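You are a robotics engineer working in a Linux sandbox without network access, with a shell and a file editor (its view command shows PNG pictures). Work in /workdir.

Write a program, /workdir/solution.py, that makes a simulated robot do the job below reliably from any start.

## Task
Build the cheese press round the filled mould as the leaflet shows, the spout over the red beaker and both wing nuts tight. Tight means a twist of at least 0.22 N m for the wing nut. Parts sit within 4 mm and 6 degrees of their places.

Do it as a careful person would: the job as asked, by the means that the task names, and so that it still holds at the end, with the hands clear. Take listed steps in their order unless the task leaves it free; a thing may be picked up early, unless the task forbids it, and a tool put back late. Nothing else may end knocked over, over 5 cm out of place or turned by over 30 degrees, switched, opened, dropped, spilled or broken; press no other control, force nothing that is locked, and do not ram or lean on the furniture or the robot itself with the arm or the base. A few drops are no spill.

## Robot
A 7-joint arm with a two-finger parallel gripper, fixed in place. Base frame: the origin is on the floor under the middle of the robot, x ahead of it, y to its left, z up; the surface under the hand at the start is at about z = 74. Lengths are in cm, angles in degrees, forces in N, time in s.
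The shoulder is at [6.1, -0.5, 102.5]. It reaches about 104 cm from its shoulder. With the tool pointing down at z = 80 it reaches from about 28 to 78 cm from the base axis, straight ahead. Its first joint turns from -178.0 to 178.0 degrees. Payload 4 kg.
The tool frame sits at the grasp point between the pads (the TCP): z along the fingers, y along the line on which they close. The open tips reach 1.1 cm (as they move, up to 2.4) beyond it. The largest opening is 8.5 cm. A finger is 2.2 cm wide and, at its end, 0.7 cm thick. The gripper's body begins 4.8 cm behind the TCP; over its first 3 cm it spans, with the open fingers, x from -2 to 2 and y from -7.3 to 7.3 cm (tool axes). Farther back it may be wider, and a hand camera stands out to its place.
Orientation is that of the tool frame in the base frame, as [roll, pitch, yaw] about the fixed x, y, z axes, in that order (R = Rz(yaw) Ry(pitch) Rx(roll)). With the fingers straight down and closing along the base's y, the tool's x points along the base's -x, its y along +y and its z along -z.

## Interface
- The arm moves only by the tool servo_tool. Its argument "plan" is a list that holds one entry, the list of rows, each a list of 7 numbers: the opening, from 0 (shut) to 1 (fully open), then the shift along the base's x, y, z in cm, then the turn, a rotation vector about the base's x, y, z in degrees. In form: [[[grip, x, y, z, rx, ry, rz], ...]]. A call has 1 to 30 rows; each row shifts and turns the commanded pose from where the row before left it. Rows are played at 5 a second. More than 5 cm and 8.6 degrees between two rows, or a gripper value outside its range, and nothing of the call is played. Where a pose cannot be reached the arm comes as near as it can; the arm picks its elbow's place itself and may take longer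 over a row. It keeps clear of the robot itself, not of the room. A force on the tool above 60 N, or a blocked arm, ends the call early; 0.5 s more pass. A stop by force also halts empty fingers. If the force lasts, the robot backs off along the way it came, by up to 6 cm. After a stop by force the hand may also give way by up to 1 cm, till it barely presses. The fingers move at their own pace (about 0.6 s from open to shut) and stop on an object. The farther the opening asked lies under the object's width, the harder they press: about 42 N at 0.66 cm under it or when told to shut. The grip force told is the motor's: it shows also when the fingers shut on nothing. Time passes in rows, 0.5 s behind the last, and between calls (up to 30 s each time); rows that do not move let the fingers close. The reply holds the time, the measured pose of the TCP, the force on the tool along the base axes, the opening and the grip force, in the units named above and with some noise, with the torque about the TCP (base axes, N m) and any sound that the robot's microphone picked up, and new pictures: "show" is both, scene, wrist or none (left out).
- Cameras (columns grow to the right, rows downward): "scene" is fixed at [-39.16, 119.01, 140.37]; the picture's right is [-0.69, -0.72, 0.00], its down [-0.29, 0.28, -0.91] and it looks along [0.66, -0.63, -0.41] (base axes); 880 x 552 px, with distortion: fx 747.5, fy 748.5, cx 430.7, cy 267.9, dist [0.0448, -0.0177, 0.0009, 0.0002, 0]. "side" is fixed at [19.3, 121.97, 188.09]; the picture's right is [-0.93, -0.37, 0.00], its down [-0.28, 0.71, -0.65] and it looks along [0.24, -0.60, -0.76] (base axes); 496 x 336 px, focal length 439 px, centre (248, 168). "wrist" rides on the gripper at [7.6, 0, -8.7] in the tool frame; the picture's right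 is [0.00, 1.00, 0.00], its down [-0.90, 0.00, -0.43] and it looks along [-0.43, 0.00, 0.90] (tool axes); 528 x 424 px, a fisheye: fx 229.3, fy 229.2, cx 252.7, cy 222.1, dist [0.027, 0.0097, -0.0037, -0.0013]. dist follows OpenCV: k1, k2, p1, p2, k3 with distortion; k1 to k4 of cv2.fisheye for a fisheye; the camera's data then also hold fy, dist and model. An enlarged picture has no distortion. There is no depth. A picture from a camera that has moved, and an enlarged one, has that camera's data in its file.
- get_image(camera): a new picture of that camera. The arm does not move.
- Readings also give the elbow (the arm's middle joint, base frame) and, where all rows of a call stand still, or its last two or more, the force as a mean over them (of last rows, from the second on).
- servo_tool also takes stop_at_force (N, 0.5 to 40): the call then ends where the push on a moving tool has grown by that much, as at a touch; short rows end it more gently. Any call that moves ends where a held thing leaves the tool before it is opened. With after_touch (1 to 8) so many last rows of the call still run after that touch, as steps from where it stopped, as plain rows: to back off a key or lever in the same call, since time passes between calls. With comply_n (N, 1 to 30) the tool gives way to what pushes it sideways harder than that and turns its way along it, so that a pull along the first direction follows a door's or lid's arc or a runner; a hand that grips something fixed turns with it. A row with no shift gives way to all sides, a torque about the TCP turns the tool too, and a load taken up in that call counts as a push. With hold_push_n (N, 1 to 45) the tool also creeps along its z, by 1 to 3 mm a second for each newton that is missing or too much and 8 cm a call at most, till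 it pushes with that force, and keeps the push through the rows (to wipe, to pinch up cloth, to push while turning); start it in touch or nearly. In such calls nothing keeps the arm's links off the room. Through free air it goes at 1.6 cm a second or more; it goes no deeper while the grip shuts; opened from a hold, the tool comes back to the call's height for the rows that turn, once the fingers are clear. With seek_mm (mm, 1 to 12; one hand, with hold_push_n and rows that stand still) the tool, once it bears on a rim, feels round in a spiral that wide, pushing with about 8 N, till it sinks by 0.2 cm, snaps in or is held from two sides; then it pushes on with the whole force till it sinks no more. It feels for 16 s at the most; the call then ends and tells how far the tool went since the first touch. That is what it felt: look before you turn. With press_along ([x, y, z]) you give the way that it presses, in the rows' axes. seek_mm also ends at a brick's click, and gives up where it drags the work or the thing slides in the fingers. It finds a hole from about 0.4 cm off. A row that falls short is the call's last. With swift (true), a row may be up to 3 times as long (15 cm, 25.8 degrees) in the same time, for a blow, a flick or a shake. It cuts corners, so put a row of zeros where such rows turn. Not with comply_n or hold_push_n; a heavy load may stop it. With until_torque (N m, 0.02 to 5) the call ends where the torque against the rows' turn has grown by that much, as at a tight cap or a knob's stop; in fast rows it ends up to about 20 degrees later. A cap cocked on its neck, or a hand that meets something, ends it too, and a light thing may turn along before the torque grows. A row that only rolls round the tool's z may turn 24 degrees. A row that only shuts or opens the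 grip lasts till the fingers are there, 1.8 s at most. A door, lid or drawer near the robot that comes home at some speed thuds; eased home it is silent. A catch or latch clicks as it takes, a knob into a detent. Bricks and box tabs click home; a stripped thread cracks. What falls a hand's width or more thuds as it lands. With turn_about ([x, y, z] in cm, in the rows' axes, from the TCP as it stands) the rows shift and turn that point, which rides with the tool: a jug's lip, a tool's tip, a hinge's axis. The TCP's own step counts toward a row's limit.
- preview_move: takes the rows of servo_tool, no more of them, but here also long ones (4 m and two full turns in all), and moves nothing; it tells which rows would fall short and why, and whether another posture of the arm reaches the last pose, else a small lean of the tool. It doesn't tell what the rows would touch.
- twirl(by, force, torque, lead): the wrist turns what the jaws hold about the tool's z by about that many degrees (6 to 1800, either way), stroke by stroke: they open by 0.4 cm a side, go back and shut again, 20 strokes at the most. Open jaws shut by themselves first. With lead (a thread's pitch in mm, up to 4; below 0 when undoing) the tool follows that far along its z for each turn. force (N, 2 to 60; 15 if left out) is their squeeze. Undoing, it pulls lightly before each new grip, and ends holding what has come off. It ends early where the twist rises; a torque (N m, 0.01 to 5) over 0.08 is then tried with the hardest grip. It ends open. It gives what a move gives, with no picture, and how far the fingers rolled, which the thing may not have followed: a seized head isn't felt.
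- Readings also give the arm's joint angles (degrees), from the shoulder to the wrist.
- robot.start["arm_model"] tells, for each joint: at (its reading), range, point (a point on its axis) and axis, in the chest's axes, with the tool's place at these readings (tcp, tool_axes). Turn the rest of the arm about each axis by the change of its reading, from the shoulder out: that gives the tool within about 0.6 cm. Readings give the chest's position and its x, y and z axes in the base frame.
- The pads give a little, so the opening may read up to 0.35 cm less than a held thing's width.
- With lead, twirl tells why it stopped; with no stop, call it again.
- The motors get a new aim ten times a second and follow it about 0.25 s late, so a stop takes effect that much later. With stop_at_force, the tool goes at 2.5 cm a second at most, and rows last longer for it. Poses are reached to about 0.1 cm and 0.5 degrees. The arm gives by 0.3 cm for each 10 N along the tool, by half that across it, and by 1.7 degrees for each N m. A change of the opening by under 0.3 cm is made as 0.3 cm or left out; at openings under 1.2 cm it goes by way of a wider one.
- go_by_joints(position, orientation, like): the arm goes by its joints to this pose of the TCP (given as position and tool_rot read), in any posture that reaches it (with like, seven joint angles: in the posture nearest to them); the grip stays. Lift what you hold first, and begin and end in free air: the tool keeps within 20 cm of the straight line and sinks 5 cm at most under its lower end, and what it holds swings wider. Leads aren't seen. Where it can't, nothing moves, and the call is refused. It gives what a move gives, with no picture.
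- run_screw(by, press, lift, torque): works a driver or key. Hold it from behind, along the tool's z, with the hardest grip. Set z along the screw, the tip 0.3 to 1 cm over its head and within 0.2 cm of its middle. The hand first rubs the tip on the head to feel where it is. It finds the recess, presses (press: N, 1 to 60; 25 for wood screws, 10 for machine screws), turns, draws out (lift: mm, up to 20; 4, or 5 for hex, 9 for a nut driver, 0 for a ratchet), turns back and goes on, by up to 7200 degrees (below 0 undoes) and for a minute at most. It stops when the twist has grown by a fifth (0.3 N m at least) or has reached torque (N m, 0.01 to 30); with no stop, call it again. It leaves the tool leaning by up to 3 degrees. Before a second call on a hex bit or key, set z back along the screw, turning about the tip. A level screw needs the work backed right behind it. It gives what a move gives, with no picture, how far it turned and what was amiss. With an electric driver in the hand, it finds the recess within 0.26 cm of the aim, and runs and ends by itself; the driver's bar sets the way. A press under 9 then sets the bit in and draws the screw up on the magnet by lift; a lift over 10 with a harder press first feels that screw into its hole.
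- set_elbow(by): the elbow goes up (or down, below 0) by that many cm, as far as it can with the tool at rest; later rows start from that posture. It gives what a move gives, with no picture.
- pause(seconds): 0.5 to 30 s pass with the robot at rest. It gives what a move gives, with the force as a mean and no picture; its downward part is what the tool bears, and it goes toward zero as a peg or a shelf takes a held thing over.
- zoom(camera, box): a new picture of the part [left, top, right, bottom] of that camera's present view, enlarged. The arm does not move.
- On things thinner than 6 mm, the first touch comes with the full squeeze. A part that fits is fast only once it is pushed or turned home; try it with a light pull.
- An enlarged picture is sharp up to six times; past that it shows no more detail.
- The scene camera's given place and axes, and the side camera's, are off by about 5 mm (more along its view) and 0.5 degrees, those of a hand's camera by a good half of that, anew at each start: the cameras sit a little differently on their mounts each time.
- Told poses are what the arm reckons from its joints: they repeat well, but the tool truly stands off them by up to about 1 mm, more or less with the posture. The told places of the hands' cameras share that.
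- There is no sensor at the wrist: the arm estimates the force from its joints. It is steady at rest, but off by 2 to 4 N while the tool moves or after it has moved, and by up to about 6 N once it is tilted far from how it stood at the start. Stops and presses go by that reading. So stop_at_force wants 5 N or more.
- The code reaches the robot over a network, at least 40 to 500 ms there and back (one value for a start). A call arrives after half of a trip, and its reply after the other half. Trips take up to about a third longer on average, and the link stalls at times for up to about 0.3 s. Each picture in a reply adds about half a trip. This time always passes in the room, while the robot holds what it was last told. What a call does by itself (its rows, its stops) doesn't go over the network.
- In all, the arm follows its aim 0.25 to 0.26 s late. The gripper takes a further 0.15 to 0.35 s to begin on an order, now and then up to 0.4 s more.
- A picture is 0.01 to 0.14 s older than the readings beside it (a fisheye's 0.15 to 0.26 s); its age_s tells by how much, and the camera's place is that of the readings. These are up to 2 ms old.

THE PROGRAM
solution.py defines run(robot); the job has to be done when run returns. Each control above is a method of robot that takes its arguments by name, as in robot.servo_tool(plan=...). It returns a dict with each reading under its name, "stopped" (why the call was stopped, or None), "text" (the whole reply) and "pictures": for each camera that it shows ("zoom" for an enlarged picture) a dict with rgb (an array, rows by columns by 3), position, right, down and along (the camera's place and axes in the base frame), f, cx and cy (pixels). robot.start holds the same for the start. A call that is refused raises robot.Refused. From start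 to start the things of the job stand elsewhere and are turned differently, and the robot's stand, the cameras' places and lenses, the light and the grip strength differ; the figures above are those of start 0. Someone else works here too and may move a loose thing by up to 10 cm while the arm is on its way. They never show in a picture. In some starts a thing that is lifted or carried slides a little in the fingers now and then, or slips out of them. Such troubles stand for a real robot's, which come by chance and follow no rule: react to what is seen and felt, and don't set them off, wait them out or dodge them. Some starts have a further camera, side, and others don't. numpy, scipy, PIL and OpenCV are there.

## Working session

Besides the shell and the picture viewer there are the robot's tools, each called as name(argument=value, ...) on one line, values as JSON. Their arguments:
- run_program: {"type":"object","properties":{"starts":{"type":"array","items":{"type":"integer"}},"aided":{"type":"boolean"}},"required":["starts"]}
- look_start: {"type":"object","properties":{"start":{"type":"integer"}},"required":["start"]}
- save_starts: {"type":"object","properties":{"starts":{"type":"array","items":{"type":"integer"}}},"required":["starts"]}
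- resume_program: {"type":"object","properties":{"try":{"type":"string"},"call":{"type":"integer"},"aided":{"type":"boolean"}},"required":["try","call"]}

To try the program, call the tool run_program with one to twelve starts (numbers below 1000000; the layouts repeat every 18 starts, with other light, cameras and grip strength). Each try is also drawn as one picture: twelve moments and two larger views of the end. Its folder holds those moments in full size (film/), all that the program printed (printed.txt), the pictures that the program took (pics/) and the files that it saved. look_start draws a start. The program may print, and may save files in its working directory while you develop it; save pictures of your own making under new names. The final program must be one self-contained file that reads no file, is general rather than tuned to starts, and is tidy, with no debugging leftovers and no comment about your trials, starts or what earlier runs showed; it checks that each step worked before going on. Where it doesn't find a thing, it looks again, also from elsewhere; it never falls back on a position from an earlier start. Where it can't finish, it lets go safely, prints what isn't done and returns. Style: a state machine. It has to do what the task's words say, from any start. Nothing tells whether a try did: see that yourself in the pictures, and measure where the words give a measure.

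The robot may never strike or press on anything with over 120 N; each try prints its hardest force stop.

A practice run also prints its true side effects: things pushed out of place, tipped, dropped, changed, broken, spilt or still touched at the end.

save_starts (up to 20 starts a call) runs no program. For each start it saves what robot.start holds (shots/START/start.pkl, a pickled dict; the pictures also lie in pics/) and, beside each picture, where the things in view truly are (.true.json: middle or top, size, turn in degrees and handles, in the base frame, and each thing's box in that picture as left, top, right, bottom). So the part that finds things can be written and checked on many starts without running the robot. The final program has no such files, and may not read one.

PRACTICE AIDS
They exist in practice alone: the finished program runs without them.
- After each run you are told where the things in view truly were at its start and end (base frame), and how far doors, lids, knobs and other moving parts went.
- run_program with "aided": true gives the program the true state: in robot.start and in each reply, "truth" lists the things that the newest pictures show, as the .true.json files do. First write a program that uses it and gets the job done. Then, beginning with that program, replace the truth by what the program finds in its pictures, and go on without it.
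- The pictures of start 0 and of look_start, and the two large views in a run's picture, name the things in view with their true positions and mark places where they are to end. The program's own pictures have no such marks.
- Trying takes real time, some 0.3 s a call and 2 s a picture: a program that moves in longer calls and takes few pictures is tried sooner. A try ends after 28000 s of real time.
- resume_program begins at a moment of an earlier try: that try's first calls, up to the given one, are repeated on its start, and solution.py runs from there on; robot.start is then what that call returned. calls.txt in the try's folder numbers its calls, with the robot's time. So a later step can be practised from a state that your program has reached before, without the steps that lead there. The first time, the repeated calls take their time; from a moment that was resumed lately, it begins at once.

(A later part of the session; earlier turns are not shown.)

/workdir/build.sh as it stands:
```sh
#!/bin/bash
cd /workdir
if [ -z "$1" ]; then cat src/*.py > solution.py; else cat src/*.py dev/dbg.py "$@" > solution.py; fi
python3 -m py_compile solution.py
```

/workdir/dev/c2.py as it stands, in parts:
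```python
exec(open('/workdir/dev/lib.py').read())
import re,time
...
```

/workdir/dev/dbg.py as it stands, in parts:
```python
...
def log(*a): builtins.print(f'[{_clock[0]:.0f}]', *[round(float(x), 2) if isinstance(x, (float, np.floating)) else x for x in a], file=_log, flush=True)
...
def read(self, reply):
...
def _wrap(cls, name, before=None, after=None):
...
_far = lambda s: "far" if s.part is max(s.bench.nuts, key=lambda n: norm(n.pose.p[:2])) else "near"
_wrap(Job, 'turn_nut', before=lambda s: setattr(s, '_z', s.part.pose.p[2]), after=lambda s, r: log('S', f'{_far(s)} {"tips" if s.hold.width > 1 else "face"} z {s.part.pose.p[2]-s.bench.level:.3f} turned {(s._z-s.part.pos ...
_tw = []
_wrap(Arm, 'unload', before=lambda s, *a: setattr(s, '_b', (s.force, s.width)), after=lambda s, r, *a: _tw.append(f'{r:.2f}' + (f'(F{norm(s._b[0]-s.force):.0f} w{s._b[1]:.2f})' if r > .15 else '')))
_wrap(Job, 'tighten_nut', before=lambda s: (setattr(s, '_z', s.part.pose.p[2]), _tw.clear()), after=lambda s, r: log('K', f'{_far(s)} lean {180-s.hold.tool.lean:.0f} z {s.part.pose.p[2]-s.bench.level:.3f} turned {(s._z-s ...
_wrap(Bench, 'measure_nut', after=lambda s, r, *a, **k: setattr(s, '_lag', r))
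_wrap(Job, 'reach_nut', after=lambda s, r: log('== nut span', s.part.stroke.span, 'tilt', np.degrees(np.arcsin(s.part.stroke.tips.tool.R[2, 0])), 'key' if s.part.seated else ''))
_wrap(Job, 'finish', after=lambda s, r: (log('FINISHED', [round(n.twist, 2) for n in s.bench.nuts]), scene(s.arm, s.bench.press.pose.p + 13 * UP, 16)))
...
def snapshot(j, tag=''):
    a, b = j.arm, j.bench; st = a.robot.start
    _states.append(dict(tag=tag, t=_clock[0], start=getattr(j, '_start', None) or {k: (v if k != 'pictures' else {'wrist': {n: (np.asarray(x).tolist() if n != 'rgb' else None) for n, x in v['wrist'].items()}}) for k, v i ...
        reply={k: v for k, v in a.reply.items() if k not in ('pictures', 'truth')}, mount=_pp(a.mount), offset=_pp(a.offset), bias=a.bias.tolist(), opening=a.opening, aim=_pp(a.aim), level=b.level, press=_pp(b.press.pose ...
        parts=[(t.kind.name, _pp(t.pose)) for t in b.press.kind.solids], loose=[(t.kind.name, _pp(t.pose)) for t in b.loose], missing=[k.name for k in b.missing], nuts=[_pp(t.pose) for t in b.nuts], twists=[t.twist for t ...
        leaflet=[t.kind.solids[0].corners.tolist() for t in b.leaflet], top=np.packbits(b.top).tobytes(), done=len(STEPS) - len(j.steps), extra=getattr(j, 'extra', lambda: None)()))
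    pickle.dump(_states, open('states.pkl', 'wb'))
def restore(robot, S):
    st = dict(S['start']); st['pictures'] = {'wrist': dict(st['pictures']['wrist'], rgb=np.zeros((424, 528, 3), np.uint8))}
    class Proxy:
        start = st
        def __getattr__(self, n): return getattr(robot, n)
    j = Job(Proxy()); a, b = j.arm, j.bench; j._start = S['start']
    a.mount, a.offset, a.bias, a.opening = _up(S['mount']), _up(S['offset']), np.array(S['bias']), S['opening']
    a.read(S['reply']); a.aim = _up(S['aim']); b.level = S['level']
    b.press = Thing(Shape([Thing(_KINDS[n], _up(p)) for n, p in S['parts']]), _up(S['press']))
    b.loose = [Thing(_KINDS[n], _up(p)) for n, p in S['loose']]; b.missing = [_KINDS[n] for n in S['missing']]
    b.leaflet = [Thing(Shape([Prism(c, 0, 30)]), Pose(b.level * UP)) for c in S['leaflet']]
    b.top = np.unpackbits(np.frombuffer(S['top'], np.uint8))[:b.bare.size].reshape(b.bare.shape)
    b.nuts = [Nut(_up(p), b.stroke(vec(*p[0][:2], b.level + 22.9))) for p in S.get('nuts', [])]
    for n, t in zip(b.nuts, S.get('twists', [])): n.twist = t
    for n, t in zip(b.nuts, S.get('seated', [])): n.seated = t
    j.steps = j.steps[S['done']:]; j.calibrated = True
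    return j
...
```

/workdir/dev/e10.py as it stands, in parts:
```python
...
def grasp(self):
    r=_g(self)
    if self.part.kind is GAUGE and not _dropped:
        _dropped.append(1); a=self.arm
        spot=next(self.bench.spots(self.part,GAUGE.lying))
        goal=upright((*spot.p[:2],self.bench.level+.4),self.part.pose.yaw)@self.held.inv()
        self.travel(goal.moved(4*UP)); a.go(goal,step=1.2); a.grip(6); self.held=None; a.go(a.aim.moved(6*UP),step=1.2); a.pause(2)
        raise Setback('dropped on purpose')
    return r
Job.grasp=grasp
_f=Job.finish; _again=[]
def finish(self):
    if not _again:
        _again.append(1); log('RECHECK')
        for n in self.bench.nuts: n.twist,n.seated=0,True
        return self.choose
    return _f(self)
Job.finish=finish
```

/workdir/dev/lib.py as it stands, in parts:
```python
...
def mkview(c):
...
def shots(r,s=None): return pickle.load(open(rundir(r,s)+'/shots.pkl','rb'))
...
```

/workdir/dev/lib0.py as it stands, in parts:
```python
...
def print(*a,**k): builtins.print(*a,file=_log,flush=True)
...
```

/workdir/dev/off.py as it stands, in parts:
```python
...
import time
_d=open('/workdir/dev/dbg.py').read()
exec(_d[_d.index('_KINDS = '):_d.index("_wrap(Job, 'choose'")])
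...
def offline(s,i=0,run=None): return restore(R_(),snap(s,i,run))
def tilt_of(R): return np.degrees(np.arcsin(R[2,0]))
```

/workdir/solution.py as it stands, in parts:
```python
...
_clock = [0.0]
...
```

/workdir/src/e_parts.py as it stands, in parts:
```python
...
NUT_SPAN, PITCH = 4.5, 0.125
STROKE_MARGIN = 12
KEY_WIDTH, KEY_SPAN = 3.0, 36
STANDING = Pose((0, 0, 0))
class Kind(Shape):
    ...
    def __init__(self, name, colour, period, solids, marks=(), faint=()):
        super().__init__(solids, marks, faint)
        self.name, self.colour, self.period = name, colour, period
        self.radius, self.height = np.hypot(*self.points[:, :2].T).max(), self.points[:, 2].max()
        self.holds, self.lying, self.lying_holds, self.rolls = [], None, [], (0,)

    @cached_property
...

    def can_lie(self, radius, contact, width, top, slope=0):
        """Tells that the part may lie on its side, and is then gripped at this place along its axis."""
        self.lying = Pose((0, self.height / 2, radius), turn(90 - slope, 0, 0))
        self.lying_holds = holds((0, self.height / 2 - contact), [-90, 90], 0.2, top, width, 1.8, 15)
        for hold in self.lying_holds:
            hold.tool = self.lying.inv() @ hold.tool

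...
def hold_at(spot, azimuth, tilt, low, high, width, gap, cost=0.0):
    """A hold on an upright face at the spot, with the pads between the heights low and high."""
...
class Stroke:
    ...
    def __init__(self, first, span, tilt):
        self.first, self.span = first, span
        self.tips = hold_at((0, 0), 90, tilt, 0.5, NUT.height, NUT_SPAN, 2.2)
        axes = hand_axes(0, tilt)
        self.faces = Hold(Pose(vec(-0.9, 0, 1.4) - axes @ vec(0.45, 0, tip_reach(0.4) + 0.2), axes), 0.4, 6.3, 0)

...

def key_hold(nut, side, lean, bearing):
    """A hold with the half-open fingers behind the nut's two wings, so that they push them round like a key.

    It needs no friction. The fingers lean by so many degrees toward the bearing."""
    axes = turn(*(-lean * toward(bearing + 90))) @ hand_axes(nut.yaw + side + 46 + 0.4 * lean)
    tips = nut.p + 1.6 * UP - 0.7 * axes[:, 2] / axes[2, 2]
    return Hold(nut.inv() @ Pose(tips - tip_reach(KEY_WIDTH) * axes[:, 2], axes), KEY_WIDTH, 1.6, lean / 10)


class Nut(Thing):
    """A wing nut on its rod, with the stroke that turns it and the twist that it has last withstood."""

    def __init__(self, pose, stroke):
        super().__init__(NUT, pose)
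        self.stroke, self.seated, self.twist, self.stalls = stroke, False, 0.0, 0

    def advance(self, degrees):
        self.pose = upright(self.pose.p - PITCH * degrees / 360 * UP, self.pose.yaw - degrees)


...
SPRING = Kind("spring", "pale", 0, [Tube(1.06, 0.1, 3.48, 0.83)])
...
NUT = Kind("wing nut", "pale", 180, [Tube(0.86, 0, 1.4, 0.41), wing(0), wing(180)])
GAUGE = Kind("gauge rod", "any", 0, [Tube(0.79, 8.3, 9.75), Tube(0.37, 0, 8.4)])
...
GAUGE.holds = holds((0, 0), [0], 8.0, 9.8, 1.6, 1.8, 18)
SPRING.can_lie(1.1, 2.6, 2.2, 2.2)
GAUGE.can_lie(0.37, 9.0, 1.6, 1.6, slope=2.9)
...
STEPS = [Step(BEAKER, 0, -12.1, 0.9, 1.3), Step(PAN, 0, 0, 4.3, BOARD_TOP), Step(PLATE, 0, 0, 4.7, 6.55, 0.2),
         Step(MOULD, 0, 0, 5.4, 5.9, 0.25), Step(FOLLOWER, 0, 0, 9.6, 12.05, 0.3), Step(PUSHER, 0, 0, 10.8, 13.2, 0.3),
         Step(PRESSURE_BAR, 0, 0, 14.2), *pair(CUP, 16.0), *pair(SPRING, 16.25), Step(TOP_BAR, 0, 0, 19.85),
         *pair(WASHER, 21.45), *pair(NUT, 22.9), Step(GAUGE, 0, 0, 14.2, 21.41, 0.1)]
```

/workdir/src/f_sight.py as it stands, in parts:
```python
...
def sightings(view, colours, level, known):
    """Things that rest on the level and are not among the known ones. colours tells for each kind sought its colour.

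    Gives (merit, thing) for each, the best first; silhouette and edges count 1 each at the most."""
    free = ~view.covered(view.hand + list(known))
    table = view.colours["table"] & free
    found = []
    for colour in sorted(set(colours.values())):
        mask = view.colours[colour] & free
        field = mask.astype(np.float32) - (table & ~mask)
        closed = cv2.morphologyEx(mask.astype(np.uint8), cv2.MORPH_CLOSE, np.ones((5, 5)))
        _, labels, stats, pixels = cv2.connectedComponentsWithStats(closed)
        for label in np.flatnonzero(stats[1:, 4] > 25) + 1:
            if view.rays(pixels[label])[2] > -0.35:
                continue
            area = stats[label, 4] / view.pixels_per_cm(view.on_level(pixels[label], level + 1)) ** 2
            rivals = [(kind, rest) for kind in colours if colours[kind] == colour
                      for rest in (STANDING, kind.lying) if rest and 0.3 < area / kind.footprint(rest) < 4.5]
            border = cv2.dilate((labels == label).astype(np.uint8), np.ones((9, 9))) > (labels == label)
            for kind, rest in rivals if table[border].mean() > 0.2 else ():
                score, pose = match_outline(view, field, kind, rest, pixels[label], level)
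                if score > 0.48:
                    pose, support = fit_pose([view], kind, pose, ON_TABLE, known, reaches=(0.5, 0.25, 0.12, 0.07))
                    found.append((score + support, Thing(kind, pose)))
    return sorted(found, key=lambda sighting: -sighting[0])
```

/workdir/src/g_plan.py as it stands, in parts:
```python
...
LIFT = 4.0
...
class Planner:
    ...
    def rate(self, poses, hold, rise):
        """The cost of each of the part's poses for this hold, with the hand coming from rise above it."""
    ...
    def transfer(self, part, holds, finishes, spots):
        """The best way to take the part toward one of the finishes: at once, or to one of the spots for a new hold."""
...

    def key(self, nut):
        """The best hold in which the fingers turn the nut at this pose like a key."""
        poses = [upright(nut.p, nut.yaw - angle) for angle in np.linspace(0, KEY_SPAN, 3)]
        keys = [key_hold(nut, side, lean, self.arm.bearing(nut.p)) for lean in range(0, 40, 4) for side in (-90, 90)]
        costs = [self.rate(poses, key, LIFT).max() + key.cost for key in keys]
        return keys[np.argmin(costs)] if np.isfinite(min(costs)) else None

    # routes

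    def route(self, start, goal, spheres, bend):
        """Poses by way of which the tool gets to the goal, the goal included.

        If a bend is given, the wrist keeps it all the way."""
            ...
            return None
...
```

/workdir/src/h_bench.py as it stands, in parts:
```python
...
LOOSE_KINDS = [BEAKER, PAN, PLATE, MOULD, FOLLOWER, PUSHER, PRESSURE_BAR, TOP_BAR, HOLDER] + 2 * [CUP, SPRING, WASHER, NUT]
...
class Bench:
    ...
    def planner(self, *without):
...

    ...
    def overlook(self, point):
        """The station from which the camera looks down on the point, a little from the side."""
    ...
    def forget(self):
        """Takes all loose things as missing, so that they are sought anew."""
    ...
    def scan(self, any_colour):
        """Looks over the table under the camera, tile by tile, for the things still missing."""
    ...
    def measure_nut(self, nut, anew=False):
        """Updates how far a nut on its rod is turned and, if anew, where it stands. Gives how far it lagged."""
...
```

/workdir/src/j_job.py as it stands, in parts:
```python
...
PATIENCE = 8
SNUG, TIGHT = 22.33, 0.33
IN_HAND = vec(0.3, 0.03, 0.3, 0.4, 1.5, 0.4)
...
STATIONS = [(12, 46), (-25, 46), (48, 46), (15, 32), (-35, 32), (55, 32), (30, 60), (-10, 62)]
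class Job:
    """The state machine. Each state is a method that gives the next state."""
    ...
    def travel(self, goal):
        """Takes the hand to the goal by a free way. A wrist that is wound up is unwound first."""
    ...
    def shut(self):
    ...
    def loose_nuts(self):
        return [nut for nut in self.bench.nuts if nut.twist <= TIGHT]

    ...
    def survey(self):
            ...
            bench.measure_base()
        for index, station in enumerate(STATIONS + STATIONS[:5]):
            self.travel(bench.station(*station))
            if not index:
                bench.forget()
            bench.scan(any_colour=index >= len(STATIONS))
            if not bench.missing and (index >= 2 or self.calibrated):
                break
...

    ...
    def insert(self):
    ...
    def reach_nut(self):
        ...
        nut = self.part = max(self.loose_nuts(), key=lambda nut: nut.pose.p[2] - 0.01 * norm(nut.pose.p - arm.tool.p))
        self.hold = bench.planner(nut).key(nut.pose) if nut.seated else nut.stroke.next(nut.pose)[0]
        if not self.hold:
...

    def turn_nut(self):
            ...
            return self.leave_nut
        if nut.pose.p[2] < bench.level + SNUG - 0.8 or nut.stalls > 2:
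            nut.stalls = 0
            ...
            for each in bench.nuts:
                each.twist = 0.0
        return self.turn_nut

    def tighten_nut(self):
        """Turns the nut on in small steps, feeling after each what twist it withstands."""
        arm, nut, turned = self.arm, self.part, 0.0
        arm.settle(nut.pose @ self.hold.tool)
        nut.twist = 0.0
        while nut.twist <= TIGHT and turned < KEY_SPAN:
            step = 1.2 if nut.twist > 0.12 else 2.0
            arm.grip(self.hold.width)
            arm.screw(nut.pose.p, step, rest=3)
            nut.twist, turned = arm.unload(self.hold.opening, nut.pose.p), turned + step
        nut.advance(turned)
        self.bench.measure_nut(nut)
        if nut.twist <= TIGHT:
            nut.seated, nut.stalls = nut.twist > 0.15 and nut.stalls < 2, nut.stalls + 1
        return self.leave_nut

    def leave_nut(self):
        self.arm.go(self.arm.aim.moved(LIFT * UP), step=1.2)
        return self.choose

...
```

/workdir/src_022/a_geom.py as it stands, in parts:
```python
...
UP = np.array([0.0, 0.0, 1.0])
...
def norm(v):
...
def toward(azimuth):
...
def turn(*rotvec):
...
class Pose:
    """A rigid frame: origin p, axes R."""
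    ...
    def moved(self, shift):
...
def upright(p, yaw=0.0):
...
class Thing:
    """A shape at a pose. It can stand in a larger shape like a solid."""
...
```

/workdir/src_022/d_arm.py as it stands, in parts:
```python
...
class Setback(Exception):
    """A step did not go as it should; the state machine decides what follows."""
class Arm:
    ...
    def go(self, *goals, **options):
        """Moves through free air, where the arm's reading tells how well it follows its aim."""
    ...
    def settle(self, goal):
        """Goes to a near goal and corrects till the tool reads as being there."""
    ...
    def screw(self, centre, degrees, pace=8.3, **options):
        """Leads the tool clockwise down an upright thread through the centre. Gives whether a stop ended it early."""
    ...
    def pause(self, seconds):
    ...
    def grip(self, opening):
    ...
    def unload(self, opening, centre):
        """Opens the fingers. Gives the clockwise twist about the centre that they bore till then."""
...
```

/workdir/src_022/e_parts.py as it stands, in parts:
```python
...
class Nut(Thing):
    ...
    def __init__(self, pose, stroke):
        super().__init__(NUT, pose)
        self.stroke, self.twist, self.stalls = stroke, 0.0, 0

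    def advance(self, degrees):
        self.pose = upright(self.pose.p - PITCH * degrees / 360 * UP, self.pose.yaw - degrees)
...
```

```bash
cd /workdir; python3 - <<'E'
def sub(f,a,b):
    s=open(f).read(); assert s.count(a)==1,(f,a,s.count(a)); open(f,'w').write(s.replace(a,b))
f='src/j_job.py'
s=open(f).read()
a=s.index('    def tighten_nut(self)'); b=s.index('    def leave_nut(self)')
s=s[:a]+'''    def tighten_nut(self):
        """Turns the nut on in small steps till it resists, then lets go and so measures the twist that it bore."""
        arm, nut = self.arm, self.part
        arm.settle(nut.pose @ self.hold.tool)
        arm.grip(self.hold.width)
        loads, resists = [], False
        while not resists and len(loads) * KEY_STEP < KEY_SPAN:
            arm.screw(nut.pose.p, KEY_STEP, rest=2)
            loads.append(-arm.torque @ arm.tool.R[:, 2])
            resists = loads[-1] - np.percentile(loads[-12:], 25) > TIGHT + 0.1 * (1 + nut.stalls)
        nut.twist = arm.unload(self.hold.opening, nut.pose.p)
        nut.advance(len(loads) * KEY_STEP)
        self.bench.measure_nut(nut)
        if nut.twist <= TIGHT:
            nut.seated, nut.stalls = resists and nut.stalls < 3, nut.stalls + 1
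        return self.tighten_nut if nut.seated and nut.twist <= TIGHT else self.leave_nut

'''+s[b:]
s=s.replace('nut.stalls > 2:','nut.stalls > 3:').replace('SNUG, TIGHT = 22.33, 0.33','SNUG, TIGHT = 22.33, 0.32')
open(f,'w').write(s)
sub('src/e_parts.py','KEY_WIDTH, KEY_SPAN = 3.0, 36','KEY_WIDTH, KEY_SPAN, KEY_STEP = 3.0, 33, 0.6')
sub(f,'''        for index, station in enumerate(STATIONS + STATIONS[:5]):
            self.travel(bench.station(*station))
            if not index:
                bench.forget()
            bench.scan(any_colour=index >= len(STATIONS))
''','''        stations = [bench.station(*station) for station in STATIONS]
        if self.part in bench.loose:
            stations.insert(0, bench.overlook(self.part.pose.p))
        for index, station in enumerate(stations + stations[:5]):
            self.travel(station)
            if not index:
                bench.forget()
            bench.scan(any_colour=index >= len(stations))
''')
sub('src/f_sight.py','''    return sorted(found, key=lambda sighting: -sighting[0])''','''    return sorted(found, key=lambda sighting: 0.25 * (sighting[1].kind is SPRING and sighting[1].pose.lean > 45) - sighting[0])''')
f='dev/dbg.py'
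s=open(f).read()
a=s.index("_tw = []"); b=s.index("_wrap(Bench, 'measure_nut'")
s=s[:a]+'''_tw = []
_wrap(Arm, 'screw', after=lambda s, r, *a, **k: _tw.append(f'{-100 * s.torque @ s.tool.R[:, 2]:.0f}' + ('!' if r else '')))
_wrap(Arm, 'unload', before=lambda s, *a: setattr(s, '_b', (s.force, s.width)), after=lambda s, r, *a: _tw.append(f'=> {r:.2f} (F{norm(s._b[0]-s.force):.0f} w{s._b[1]:.2f})'))
_wrap(Job, 'tighten_nut', before=lambda s: (setattr(s, '_z', s.part.pose.p[2]), _tw.clear()), after=lambda s, r: log('K', f'{_far(s)} lean {180-s.hold.tool.lean:.0f} z {s.part.pose.p[2]-s.bench.level:.3f} turned {(s._z-s.part.pose.p[2])/PITCH*360:.1f} lag {s.bench._lag:.1f} TW', *_tw))
'''+s[b:]
open(f,'w').write(s)
f='dev/e10.py'
sub(f,"a.go(goal,step=1.2); a.grip(6); self.held=None; a.go(a.aim.moved(6*UP),step=1.2); a.pause(2)","a.go(goal,step=1.2); c=(goal@self.held).p; T=Pose(c,turn(*(20*a.aim.R[:,1])))@Pose(-c); a.go(T@a.aim); a.grip(6); self.held=None; a.go(a.aim.moved(6*UP),step=1.2); a.pause(2)")
exec(open('/workdir/dev/lib.py').read())
for s,n in ((31,14),(23,34)):
    v=mkview(shots(22,s)[n]); print(s,[(round(m,2),t.kind.name,round(t.pose.lean)) for m,t in sightings(v,{k:k.colour for k in LOOSE_KINDS},74,[])])
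E
python3 dev/resume.py 23 23; grep -a -n "" runs/023_start23/calls.txt | sed -n '1,3p;540,543p'
```

```text
31 [(1.79, 'follower', 0), (1.44, 'spring', 0), (1.49, 'spring', 90)]
23 [(1.46, 'pusher', 0), (1.23, 'wing nut', 90), (1.22, 'spring', 90), (0.83, 'wing nut', 90)]
[(0, 'gauge rod', 879), (1, 'gauge rod', 1152), (2, 'gauge rod', 1196), (3, 'gauge rod', 1228), (4, 'gauge rod', 1266), (5, 'gauge rod', 1332), (6, 'end', 1371), (7, 'end', 1371), (8, 'end', 1401), (9, 'end', 1442)]
1:1 0.8 s servo_tool
2:2 2.0 s servo_tool
3:3 7.3 s servo_tool
540:540 878.6 s servo_tool
541:541 880.4 s servo_tool
542:542 884.9 s servo_tool
543:543 885.0 s zoom
```

```bash
cd /workdir; python3 - <<'E'
def sub(f,a,b):
    s=open(f).read(); assert s.count(a)==1,(f,a,s.count(a)); open(f,'w').write(s.replace(a,b))
sub('src/f_sight.py','''key=lambda sighting: 0.25 * (sighting[1].kind is SPRING and sighting[1].pose.lean > 45) - sighting[0])''','''key=lambda sighting: -sighting[0])''')
sub('src/f_sight.py','''found.append((score + support, Thing(kind, pose)))''','''found.append((score + support - kind.doubt * (rest is kind.lying), Thing(kind, pose)))''')
f='src/e_parts.py'
sub(f,'''        self.holds, self.lying, self.lying_holds, self.rolls = [], None, [], (0,)
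''','''        self.holds, self.rolls = [], (0,)
        self.lying, self.lying_holds, self.doubt = None, [], 0.0
''')
sub(f,'''top, slope=0):
        """Tells that the part may lie on its side, and is then gripped at this place along its axis."""
        self.lying = Pose((0, self.height / 2, radius), turn(90 - slope, 0, 0))
''','''top, slope=0, doubt=0.0):
        """Tells that the part may lie on its side, and is then gripped at this place along its axis.

        The doubt counts against a sighting of it lying."""
        self.lying, self.doubt = Pose((0, self.height / 2, radius), turn(90 - slope, 0, 0)), doubt
''')
sub(f,'SPRING.can_lie(1.1, 2.6, 2.2, 2.2)','SPRING.can_lie(1.1, 2.6, 2.2, 2.2, doubt=0.17)')
E
python3 dev/resume.py 23 23 2; ./build.sh dev/res.py dev/e10.py
```

```text
/workdir/runs/023_start23 gauge rod 1196.4 call 701 [['701', '1196.4', 's', 'servo_tool'], ['702', '1197.9', 's', 'servo_tool']]
```

resume_program(try="023_start23", call=701)

```text
start 23: the program ran to its end; ended at 1612 s after 381 calls; force stops 0; side effects: none; picture: runs/024_start23/film.png
truly, at the start (base frame, cm): cheese press base middle [66.9, 16.8, 85.6], turned -178.0 degrees; whey beaker middle [75.9, 56.8, 75.8], turned 156.0 degrees; whey pan middle [64.4, 38.9, 75.1], turned -88.0 degrees; draining plate middle [58.3, 60.6, 76.1], turned -12.0 degrees; filled cheese mould middle [47.8, 42.3, 77.3], turned -89.0 degrees; cheese follower middle [81.6, -29.8, 75.8], turned -14.0 degrees; pusher block middle [47.1, 21.6, 75.7], turned -64.0 degrees; pressure bar middle [58.5, -3.1, 74.9], turned -4.0 degrees; top bar middle [59.0, -12.6, 74.8], turned -1.0 degrees; gauge rod middle [61.1, -19.2, 79.4], turned -93.0 degrees; spring cup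 middle [62.7, -38.0, 74.6], turned -54.0 degrees; press spring middle [78.9, -14.4, 75.8], turned -173.0 degrees; thick washer middle [41.0, -21.5, 74.4], turned 58.0 degrees; spring cup middle [61.0, -27.5, 74.6], turned 2.0 degrees; press spring middle [40.9, -39.8, 75.8], turned -102.0 degrees; thick washer middle [45.8, -18.3, 74.4], turned -86.0 degrees
truly, at the end (base frame, cm): cheese press base middle [67.3, 16.0, 85.6], turned 178.0 degrees; whey pan middle [67.3, 14.0, 79.4], turned 179.0 degrees; draining plate middle [67.4, 12.2, 80.7], turned -2.0 degrees; filled cheese mould middle [67.4, 12.3, 82.6], turned -122.0 degrees; cheese follower middle [67.4, 12.4, 85.3], turned 43.0 degrees; pusher block middle [67.4, 12.3, 86.4], turned -141.0 degrees; pressure bar middle [67.2, 12.3, 89.0], turned -2.0 degrees; top bar middle [67.1, 12.3, 94.6], turned -2.0 degrees; gauge rod middle [60.7, -0.3, 74.6], turned -118.0 degrees; spring cup middle [77.2, 12.0, 90.4], turned -37.0 degrees; press spring middle [77.1, 12.0, 91.9], turned -127.0 degrees; thick washer middle [57.2, 12.6, 95.8], turned -153.0 degrees; spring cup middle [57.2, 12.6, 90.5], turned 3.0 degrees; press spring middle [57.2, 12.7, 92.0], turned 46.0 degrees; thick washer middle [77.2, 12.0, 95.7], turned 23.0 degrees; wing nut middle [77.2, 12.0, 97.3], turned 102.0 degrees
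Not done: gauge rod - the last trouble: found no way to carry the gauge rod
```

```bash
cd /workdir; grep -a -E "\] (S|K|==|SETBACK|RECHECK|FINISHED|  SOUND|  STOP|  found gauge)|gauge rod" runs/024_start23/log.txt | cut -c1-330 | head -32
```

```text
[1206] == nut span 180 tilt 0.0 key
[1230] K near lean 0 z 22.212 turned 2.2 lag 5.6 TW 8 17 17 22 22 23 20 20 20 23 30 5 70 => 0.50 (F3 w3.19)
[1240] == nut span 90 tilt 28.0 key
[1315] K far lean 20 z 22.117 turned 5.1 lag 27.9 TW 20 15 15 14 15 10 19 23 26 22 20 13 16 16 18 18 28 33 8 34 31 33 29 32 29 34 37 38 33 30 33 35 38 40 36 31 29 37 37 36 34 34 32 30 34 26 25 21 30 23 21 19 19 11 15 => 0.10 (F6 w2.75)
[1324] == nut span 90 tilt 28.0 
[1327]   STOP stopped in row 2: the torque grew by the amount asked; the commanded pose is now the measured one [] [  3.8  40.3 -10.4  65.8   7.1  46.4  -0.5]
[1328] S far tips z 22.111 turned -2 lag 3 True
[1338] == nut span 90 tilt 28.0 key
[1414] K far lean 20 z 22.111 turned 4.3 lag 28.7 TW 21 15 14 11 17 16 14 20 25 21 9 14 20 14 30 33 41 -2 32 22 17 18 21 25 38 38 37 6 10 28 31 32 36 23 23 26 33 37 36 28 33 36 32 32 34 23 26 28 23 28 28 30 33 24 14 => 0.03 (F6 w2.75)
[1424] == nut span 90 tilt 28.0 
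[1427]   STOP stopped in row 2: the torque grew by the amount asked; the commanded pose is now the measured one [] [ 4.5 40.2 -8.7 65.5  6.8 46.5 -1.5]
[1428] S far tips z 22.111 turned -0 lag 1 True
[1437] == nut span 90 tilt 28.0 key
[1464] K far lean 20 z 22.123 turned 1.4 lag 8.2 TW 12 24 22 19 17 17 21 27 25 24 19 25 39 49 55 124 => 1.08 (F4 w2.99)
[1466] == gauge rod cost 0.0 tilt 18 az -33->13 [-0.44  0.   10.67]
[1470]   fit approach gauge rod #26 sup 0.94 [ 61.2  -19.14  74.41] yaw -29.99 lean 0.0
[1480]   fit measure_held gauge rod #27 sup 0.99 [ 61.12 -19.14  78.49] yaw -29.95 lean 0.5
[1480]   fit measure_held gauge rod #27 sup 0.99 [ 61.12 -19.14  78.49] yaw -29.95 lean 0.5
[1492] SETBACK dropped on purpose
[1502]   fit add gauge rod #31 sup 0.08 [ 60.99 -18.75  74.41] yaw -3.06 lean 0.0
[1502]   found gauge holder [ 61.15 -19.16  73.91] yaw -3 lean 0 #30
[1502]   found gauge rod [65.   -2.67 74.28] yaw -120 lean 87 #33
[1502] SETBACK found no way to carry the gauge rod
[1502] RECOVER found no way to carry the gauge rod
[1513]   fit add gauge rod #39 sup 0.08 [ 60.99 -18.47  74.41] yaw 86.77 lean 0.0
[1513]   found gauge holder [ 61.17 -19.15  73.91] yaw 87 lean 0 #38
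[1517]   found gauge rod [65.03 -2.71 74.28] yaw -120 lean 87 #45
[1517] SETBACK found no way to carry the gauge rod
[1517] RECOVER found no way to carry the gauge rod
[1528]   fit add gauge rod #51 sup 0.08 [ 61.01 -18.49  74.41] yaw 86.82 lean 0.0
[1528]   found gauge holder [ 61.15 -19.16  73.91] yaw 87 lean 0 #50
[1532]   found gauge rod [65.06 -2.7  74.28] yaw -120 lean 87 #57
```

```bash
cd /workdir; python3 - <<'E'
def sub(f,a,b):
    s=open(f).read(); assert s.count(a)==1,(f,a,s.count(a)); open(f,'w').write(s.replace(a,b))
f='src/e_parts.py'
s=open(f).read()
a=s.index('def key_hold'); b=s.index('class Nut(')
s=s[:a]+'''def tips_hold(tilt, side=0, slope=0):
    """A hold on a nut's wing tips, from one side or the other, with the line of the grip sloping by so many degrees."""
    hold = hold_at((0, 0), 90 + side, tilt, 0.5, NUT.height, NUT_SPAN, 2.2, abs(tilt) / 20 + abs(slope) / 5)
    hold.tool = Pose(1.5 * UP, turn(0, slope, 0)) @ hold.tool.moved(-1.5 * UP)
    return hold


'''+s[b:]
open(f,'w').write(s)
sub(f,'KEY_WIDTH, KEY_SPAN, KEY_STEP = 3.0, 33, 0.6\n','')
sub(f,'self.tips = hold_at((0, 0), 90, tilt, 0.5, NUT.height, NUT_SPAN, 2.2)','self.tips = tips_hold(tilt)')
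sub(f,'''        self.stroke, self.seated, self.twist, self.stalls = stroke, False, 0.0, 0
''','''        self.stroke, self.twist, self.stalls = stroke, 0.0, 0
        self.seated = self.tight = False
''')
f='src/g_plan.py'
s=open(f).read()
a=s.index('    def key(self, nut)'); b=s.index('    # routes')
s=s[:a]+'''    def tightening(self, nut):
        """The best hold for a few short strokes on a nut at this pose."""
        poses = [upright(nut.p, nut.yaw - angle) for angle in (0, 15, 30)]
        holds = [tips_hold(tilt, side, slope) for tilt in (-22, -16, -8, 0, 8, 16, 22, 28, 34)
                 for side in (0, 180) for slope in (-24, -16, -8, 0, 8, 16, 24)]
        costs = [self.rate(poses, hold, LIFT).max() + hold.cost for hold in holds]
        return holds[np.argmin(costs)] if np.isfinite(min(costs)) else None

'''+s[b:]
open(f,'w').write(s)
f='src/j_job.py'
s=open(f).read()
a=s.index('    def tighten_nut(self)'); b=s.index('    def leave_nut(self)')
s=s[:a]+'''    def tighten_nut(self):
        """Short strokes, each of which measures the twist that the nut withstands.

        Less of a margin is asked each time the nut holds the fingers up, as weak fingers slip early."""
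        arm, nut, free, strained = self.arm, self.part, 0, 0
        while not nut.tight and free < 6:
            if strained > 7:
                raise Setback("the fingers cannot get the wing nut tight")
            arm.settle(nut.pose @ self.hold.tool)
            self.shut()
            arm.screw(nut.pose.p, SHORT_STROKE, 2.4, rest=3)
            nut.twist = arm.unload(self.hold.opening, nut.pose.p)
            nut.advance(SHORT_STROKE)
            self.bench.measure_nut(nut)
            nut.tight = nut.twist > TIGHT + max(0.03, 0.13 - 0.025 * strained)
            free, strained = (free, strained + 1) if nut.twist > 0.17 else (free + 1, strained)
        nut.seated, nut.stalls = nut.tight, nut.stalls + (not nut.tight)
        return self.leave_nut

'''+s[b:]
open(f,'w').write(s)
sub(f,'SNUG, TIGHT = 22.33, 0.32','SNUG, TIGHT, SHORT_STROKE = 22.33, 0.22, 5')
sub(f,'if nut.twist <= TIGHT]','if not nut.tight]')
sub(f,'bench.planner(nut).key(nut.pose)','bench.planner(nut).tightening(nut.pose)')
sub(f,'each.twist = 0.0','each.tight = False')
sub(f,'nut.stalls > 3:','nut.stalls > 2:')
f='dev/dbg.py'
s=open(f).read()
a=s.index("_tw = []"); b=s.index("_wrap(Job, 'reach_nut'")
s=s[:a]+'''_tw = []
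_wrap(Arm, 'unload', before=lambda s, *a: setattr(s, '_b', (s.force, s.width, s.reply['finger_force'])), after=lambda s, r, *a: _tw.append(f'| {r:.2f} F{norm(s._b[0]-s.force):.0f} w{s._b[1]:.2f} N{s._b[2]:.0f}'))
_wrap(Job, 'tighten_nut', before=lambda s: (setattr(s, '_z', s.part.pose.p[2]), _tw.clear()), after=lambda s, r: log('K', f'{_far(s)} lean {180-s.hold.tool.lean:.0f} slope {np.degrees(np.arcsin(s.hold.tool.R[2, 1])):.0f} z {s.part.pose.p[2]-s.bench.level:.3f}', *_tw, s.part.tight))
_wrap(Bench, 'measure_nut', after=lambda s, r, *a, **k: (setattr(s, '_lag', r), _tw.append(f'L{r:.1f}')))
'''+s[b:]
s=s.replace("seated=[t.seated for t in b.nuts],","seated=[t.seated for t in b.nuts], tight=[t.tight for t in b.nuts],").replace("    j.steps = j.steps[S['done']:]","    for n, t in zip(b.nuts, S.get('tight', [])): n.tight = t\n    j.steps = j.steps[S['done']:]")
open(f,'w').write(s)
open('dev/e11.py','w').write('''_f=Job.finish; _again=[]
def finish(self):
    if not _again:
        _again.append(1); log('RECHECK')
        for n in self.bench.nuts: n.tight=False
        return self.choose
    return _f(self)
Job.finish=finish
''')
E
python3 - <<'E'
exec(open('/workdir/dev/off.py').read())
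for s in (23,18,31,25,30,35):
    j=offline(s,-2,'022'); b=j.bench
    for n in b.nuts:
        out=[]
        for yaw in range(0,180,15):
            n.pose=upright(n.pose.p,yaw); t=time.time(); h=b.planner(n).tightening(n.pose)
            out.append(h and f'{tilt_of(h.tool.R):.0f}/{np.degrees(np.arcsin(h.tool.R[2,1])):.0f}')
        print(s,n.pose.p,*out,round(time.time()-t,2))
j=offline(23,-3,'022'); b=j.bench
g=[t for t in b.loose if t.kind is GAUGE][0]; h=g.pose.p.copy()
for yaw in range(0,360,45):
    g.pose=upright(h*[1,1,0]+b.level*UP+9*toward(yaw-90),yaw)@GAUGE.lying; t=time.time()
    T=b.transfer(g,STEPS[-1]); print(yaw,T and (round(T.cost,1),T.final,round(tilt_of(T.source.R@T.hold.tool.R)),round(tilt_of(T.target.R@T.hold.tool.R))),round(time.time()-t,1))
j=offline(23,9,'022'); b=j.bench
g=[t for t in b.loose if t.kind is SPRING][0]; h=g.pose.p.copy()
for yaw in range(0,360,60):
    g.pose=upright(h,yaw)@SPRING.lying; t=time.time()
    T=b.transfer(g,j.steps[0]); print('spring',h,yaw,T and (round(T.cost,1),T.final,round(T.target.lean),round(tilt_of(T.source.R@T.hold.tool.R)),round(np.degrees(np.arcsin((T.source.R@T.hold.tool.R)[2,1]))),round(tilt_of(T.target.R@T.hold.tool.R))),round(time.time()-t,1))
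E
```

```text
23 [77.23 13.41 96.03] 8/16 0/16 -0/-16 -0/-16 16/-8 34/0 22/0 22/0 22/0 22/0 28/0 34/0 0.23
23 [57.14 12.62 96.13] 0/0 0/0 0/0 0/0 0/0 0/0 0/0 0/0 0/0 0/0 0/0 0/0 0.35
18 [63.68 36.39 96.12] 22/0 16/0 0/8 0/8 -0/-8 8/-8 22/0 16/0 16/0 16/0 16/0 16/0 0.27
18 [65.19 16.44 96.21] 0/0 0/0 0/0 0/0 0/0 0/0 0/0 0/0 0/0 0/0 0/0 0/0 0.32
31 [64.7  24.78 96.1 ] 8/0 0/0 0/0 0/0 0/0 8/0 8/0 8/0 8/0 8/0 8/0 8/0 0.28
31 [64.23  4.71 96.18] 0/0 0/0 0/0 0/0 0/0 0/0 0/0 0/0 0/0 0/0 0/0 0/0 0.34
25 [67.15 29.55 96.08] 22/0 0/8 0/8 -0/-8 -0/-8 28/0 16/0 16/0 16/0 16/0 16/0 16/0 0.26
25 [66.48  9.55 96.18] 0/0 0/0 0/0 0/0 0/0 0/0 0/0 0/0 0/0 0/0 0/0 0/0 0.31
30 [61.19 39.22 96.07] 16/0 28/0 0/8 0/8 -0/-8 -0/-8 22/0 16/0 16/0 8/0 8/0 16/0 0.26
30 [62.52 19.16 96.18] 0/0 0/0 0/0 0/0 0/0 0/0 0/0 0/0 0/0 0/0 0/0 0/0 0.31
35 [65.55 29.52 96.01] 16/0 8/0 0/8 -0/-8 -0/-8 22/0 16/0 8/0 8/0 8/0 8/0 8/0 0.29
35 [65.87  9.46 96.14] 0/0 0/0 0/0 0/0 0/0 0/0 0/0 0/0 0/0 0/0 0/0 0/0 0.31
0 (np.float64(1.5), True, 18, -69) 0.2
45 (np.float64(9.9), False, 10, 10) 0.2
90 (np.float64(9.9), False, 10, 10) 0.2
135 (np.float64(2.4), True, 18, -69) 0.2
180 (np.float64(1.2), True, 18, -69) 0.2
225 (np.float64(2.3), True, 18, -69) 0.2
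270 (np.float64(2.7), True, 18, -69) 0.2
315 (np.float64(1.2), True, 18, -69) 0.2
spring [ 78.82 -14.38  74.  ] 0 None 1.5
spring [ 78.82 -14.38  74.  ] 60 (np.float64(43.5), False, 90, 18, 0, 18) 1.6
spring [ 78.82 -14.38  74.  ] 120 (np.float64(43.5), False, 90, 18, 0, 18) 4.5
spring [ 78.82 -14.38  74.  ] 180 None 1.5
spring [ 78.82 -14.38  74.  ] 240 (np.float64(36.0), False, 0, 42, 0, -48) 0.9
spring [ 78.82 -14.38  74.  ] 300 (np.float64(34.5), False, 0, 42, 0, -48) 0.9
```

```bash
cd /workdir; cat >> dev/e11.py <<'E'
def _cap(s):
    if _clock[0]>1900: raise RuntimeError('time cap')
_wrap(Job,'recover',before=_cap); _wrap(Job,'leave_nut',before=_cap)
E
./build.sh dev/e11.py; python3 -m pyflakes solution.py 2>/dev/null | head; cp -r src src_025
```

```text
(no output)
```

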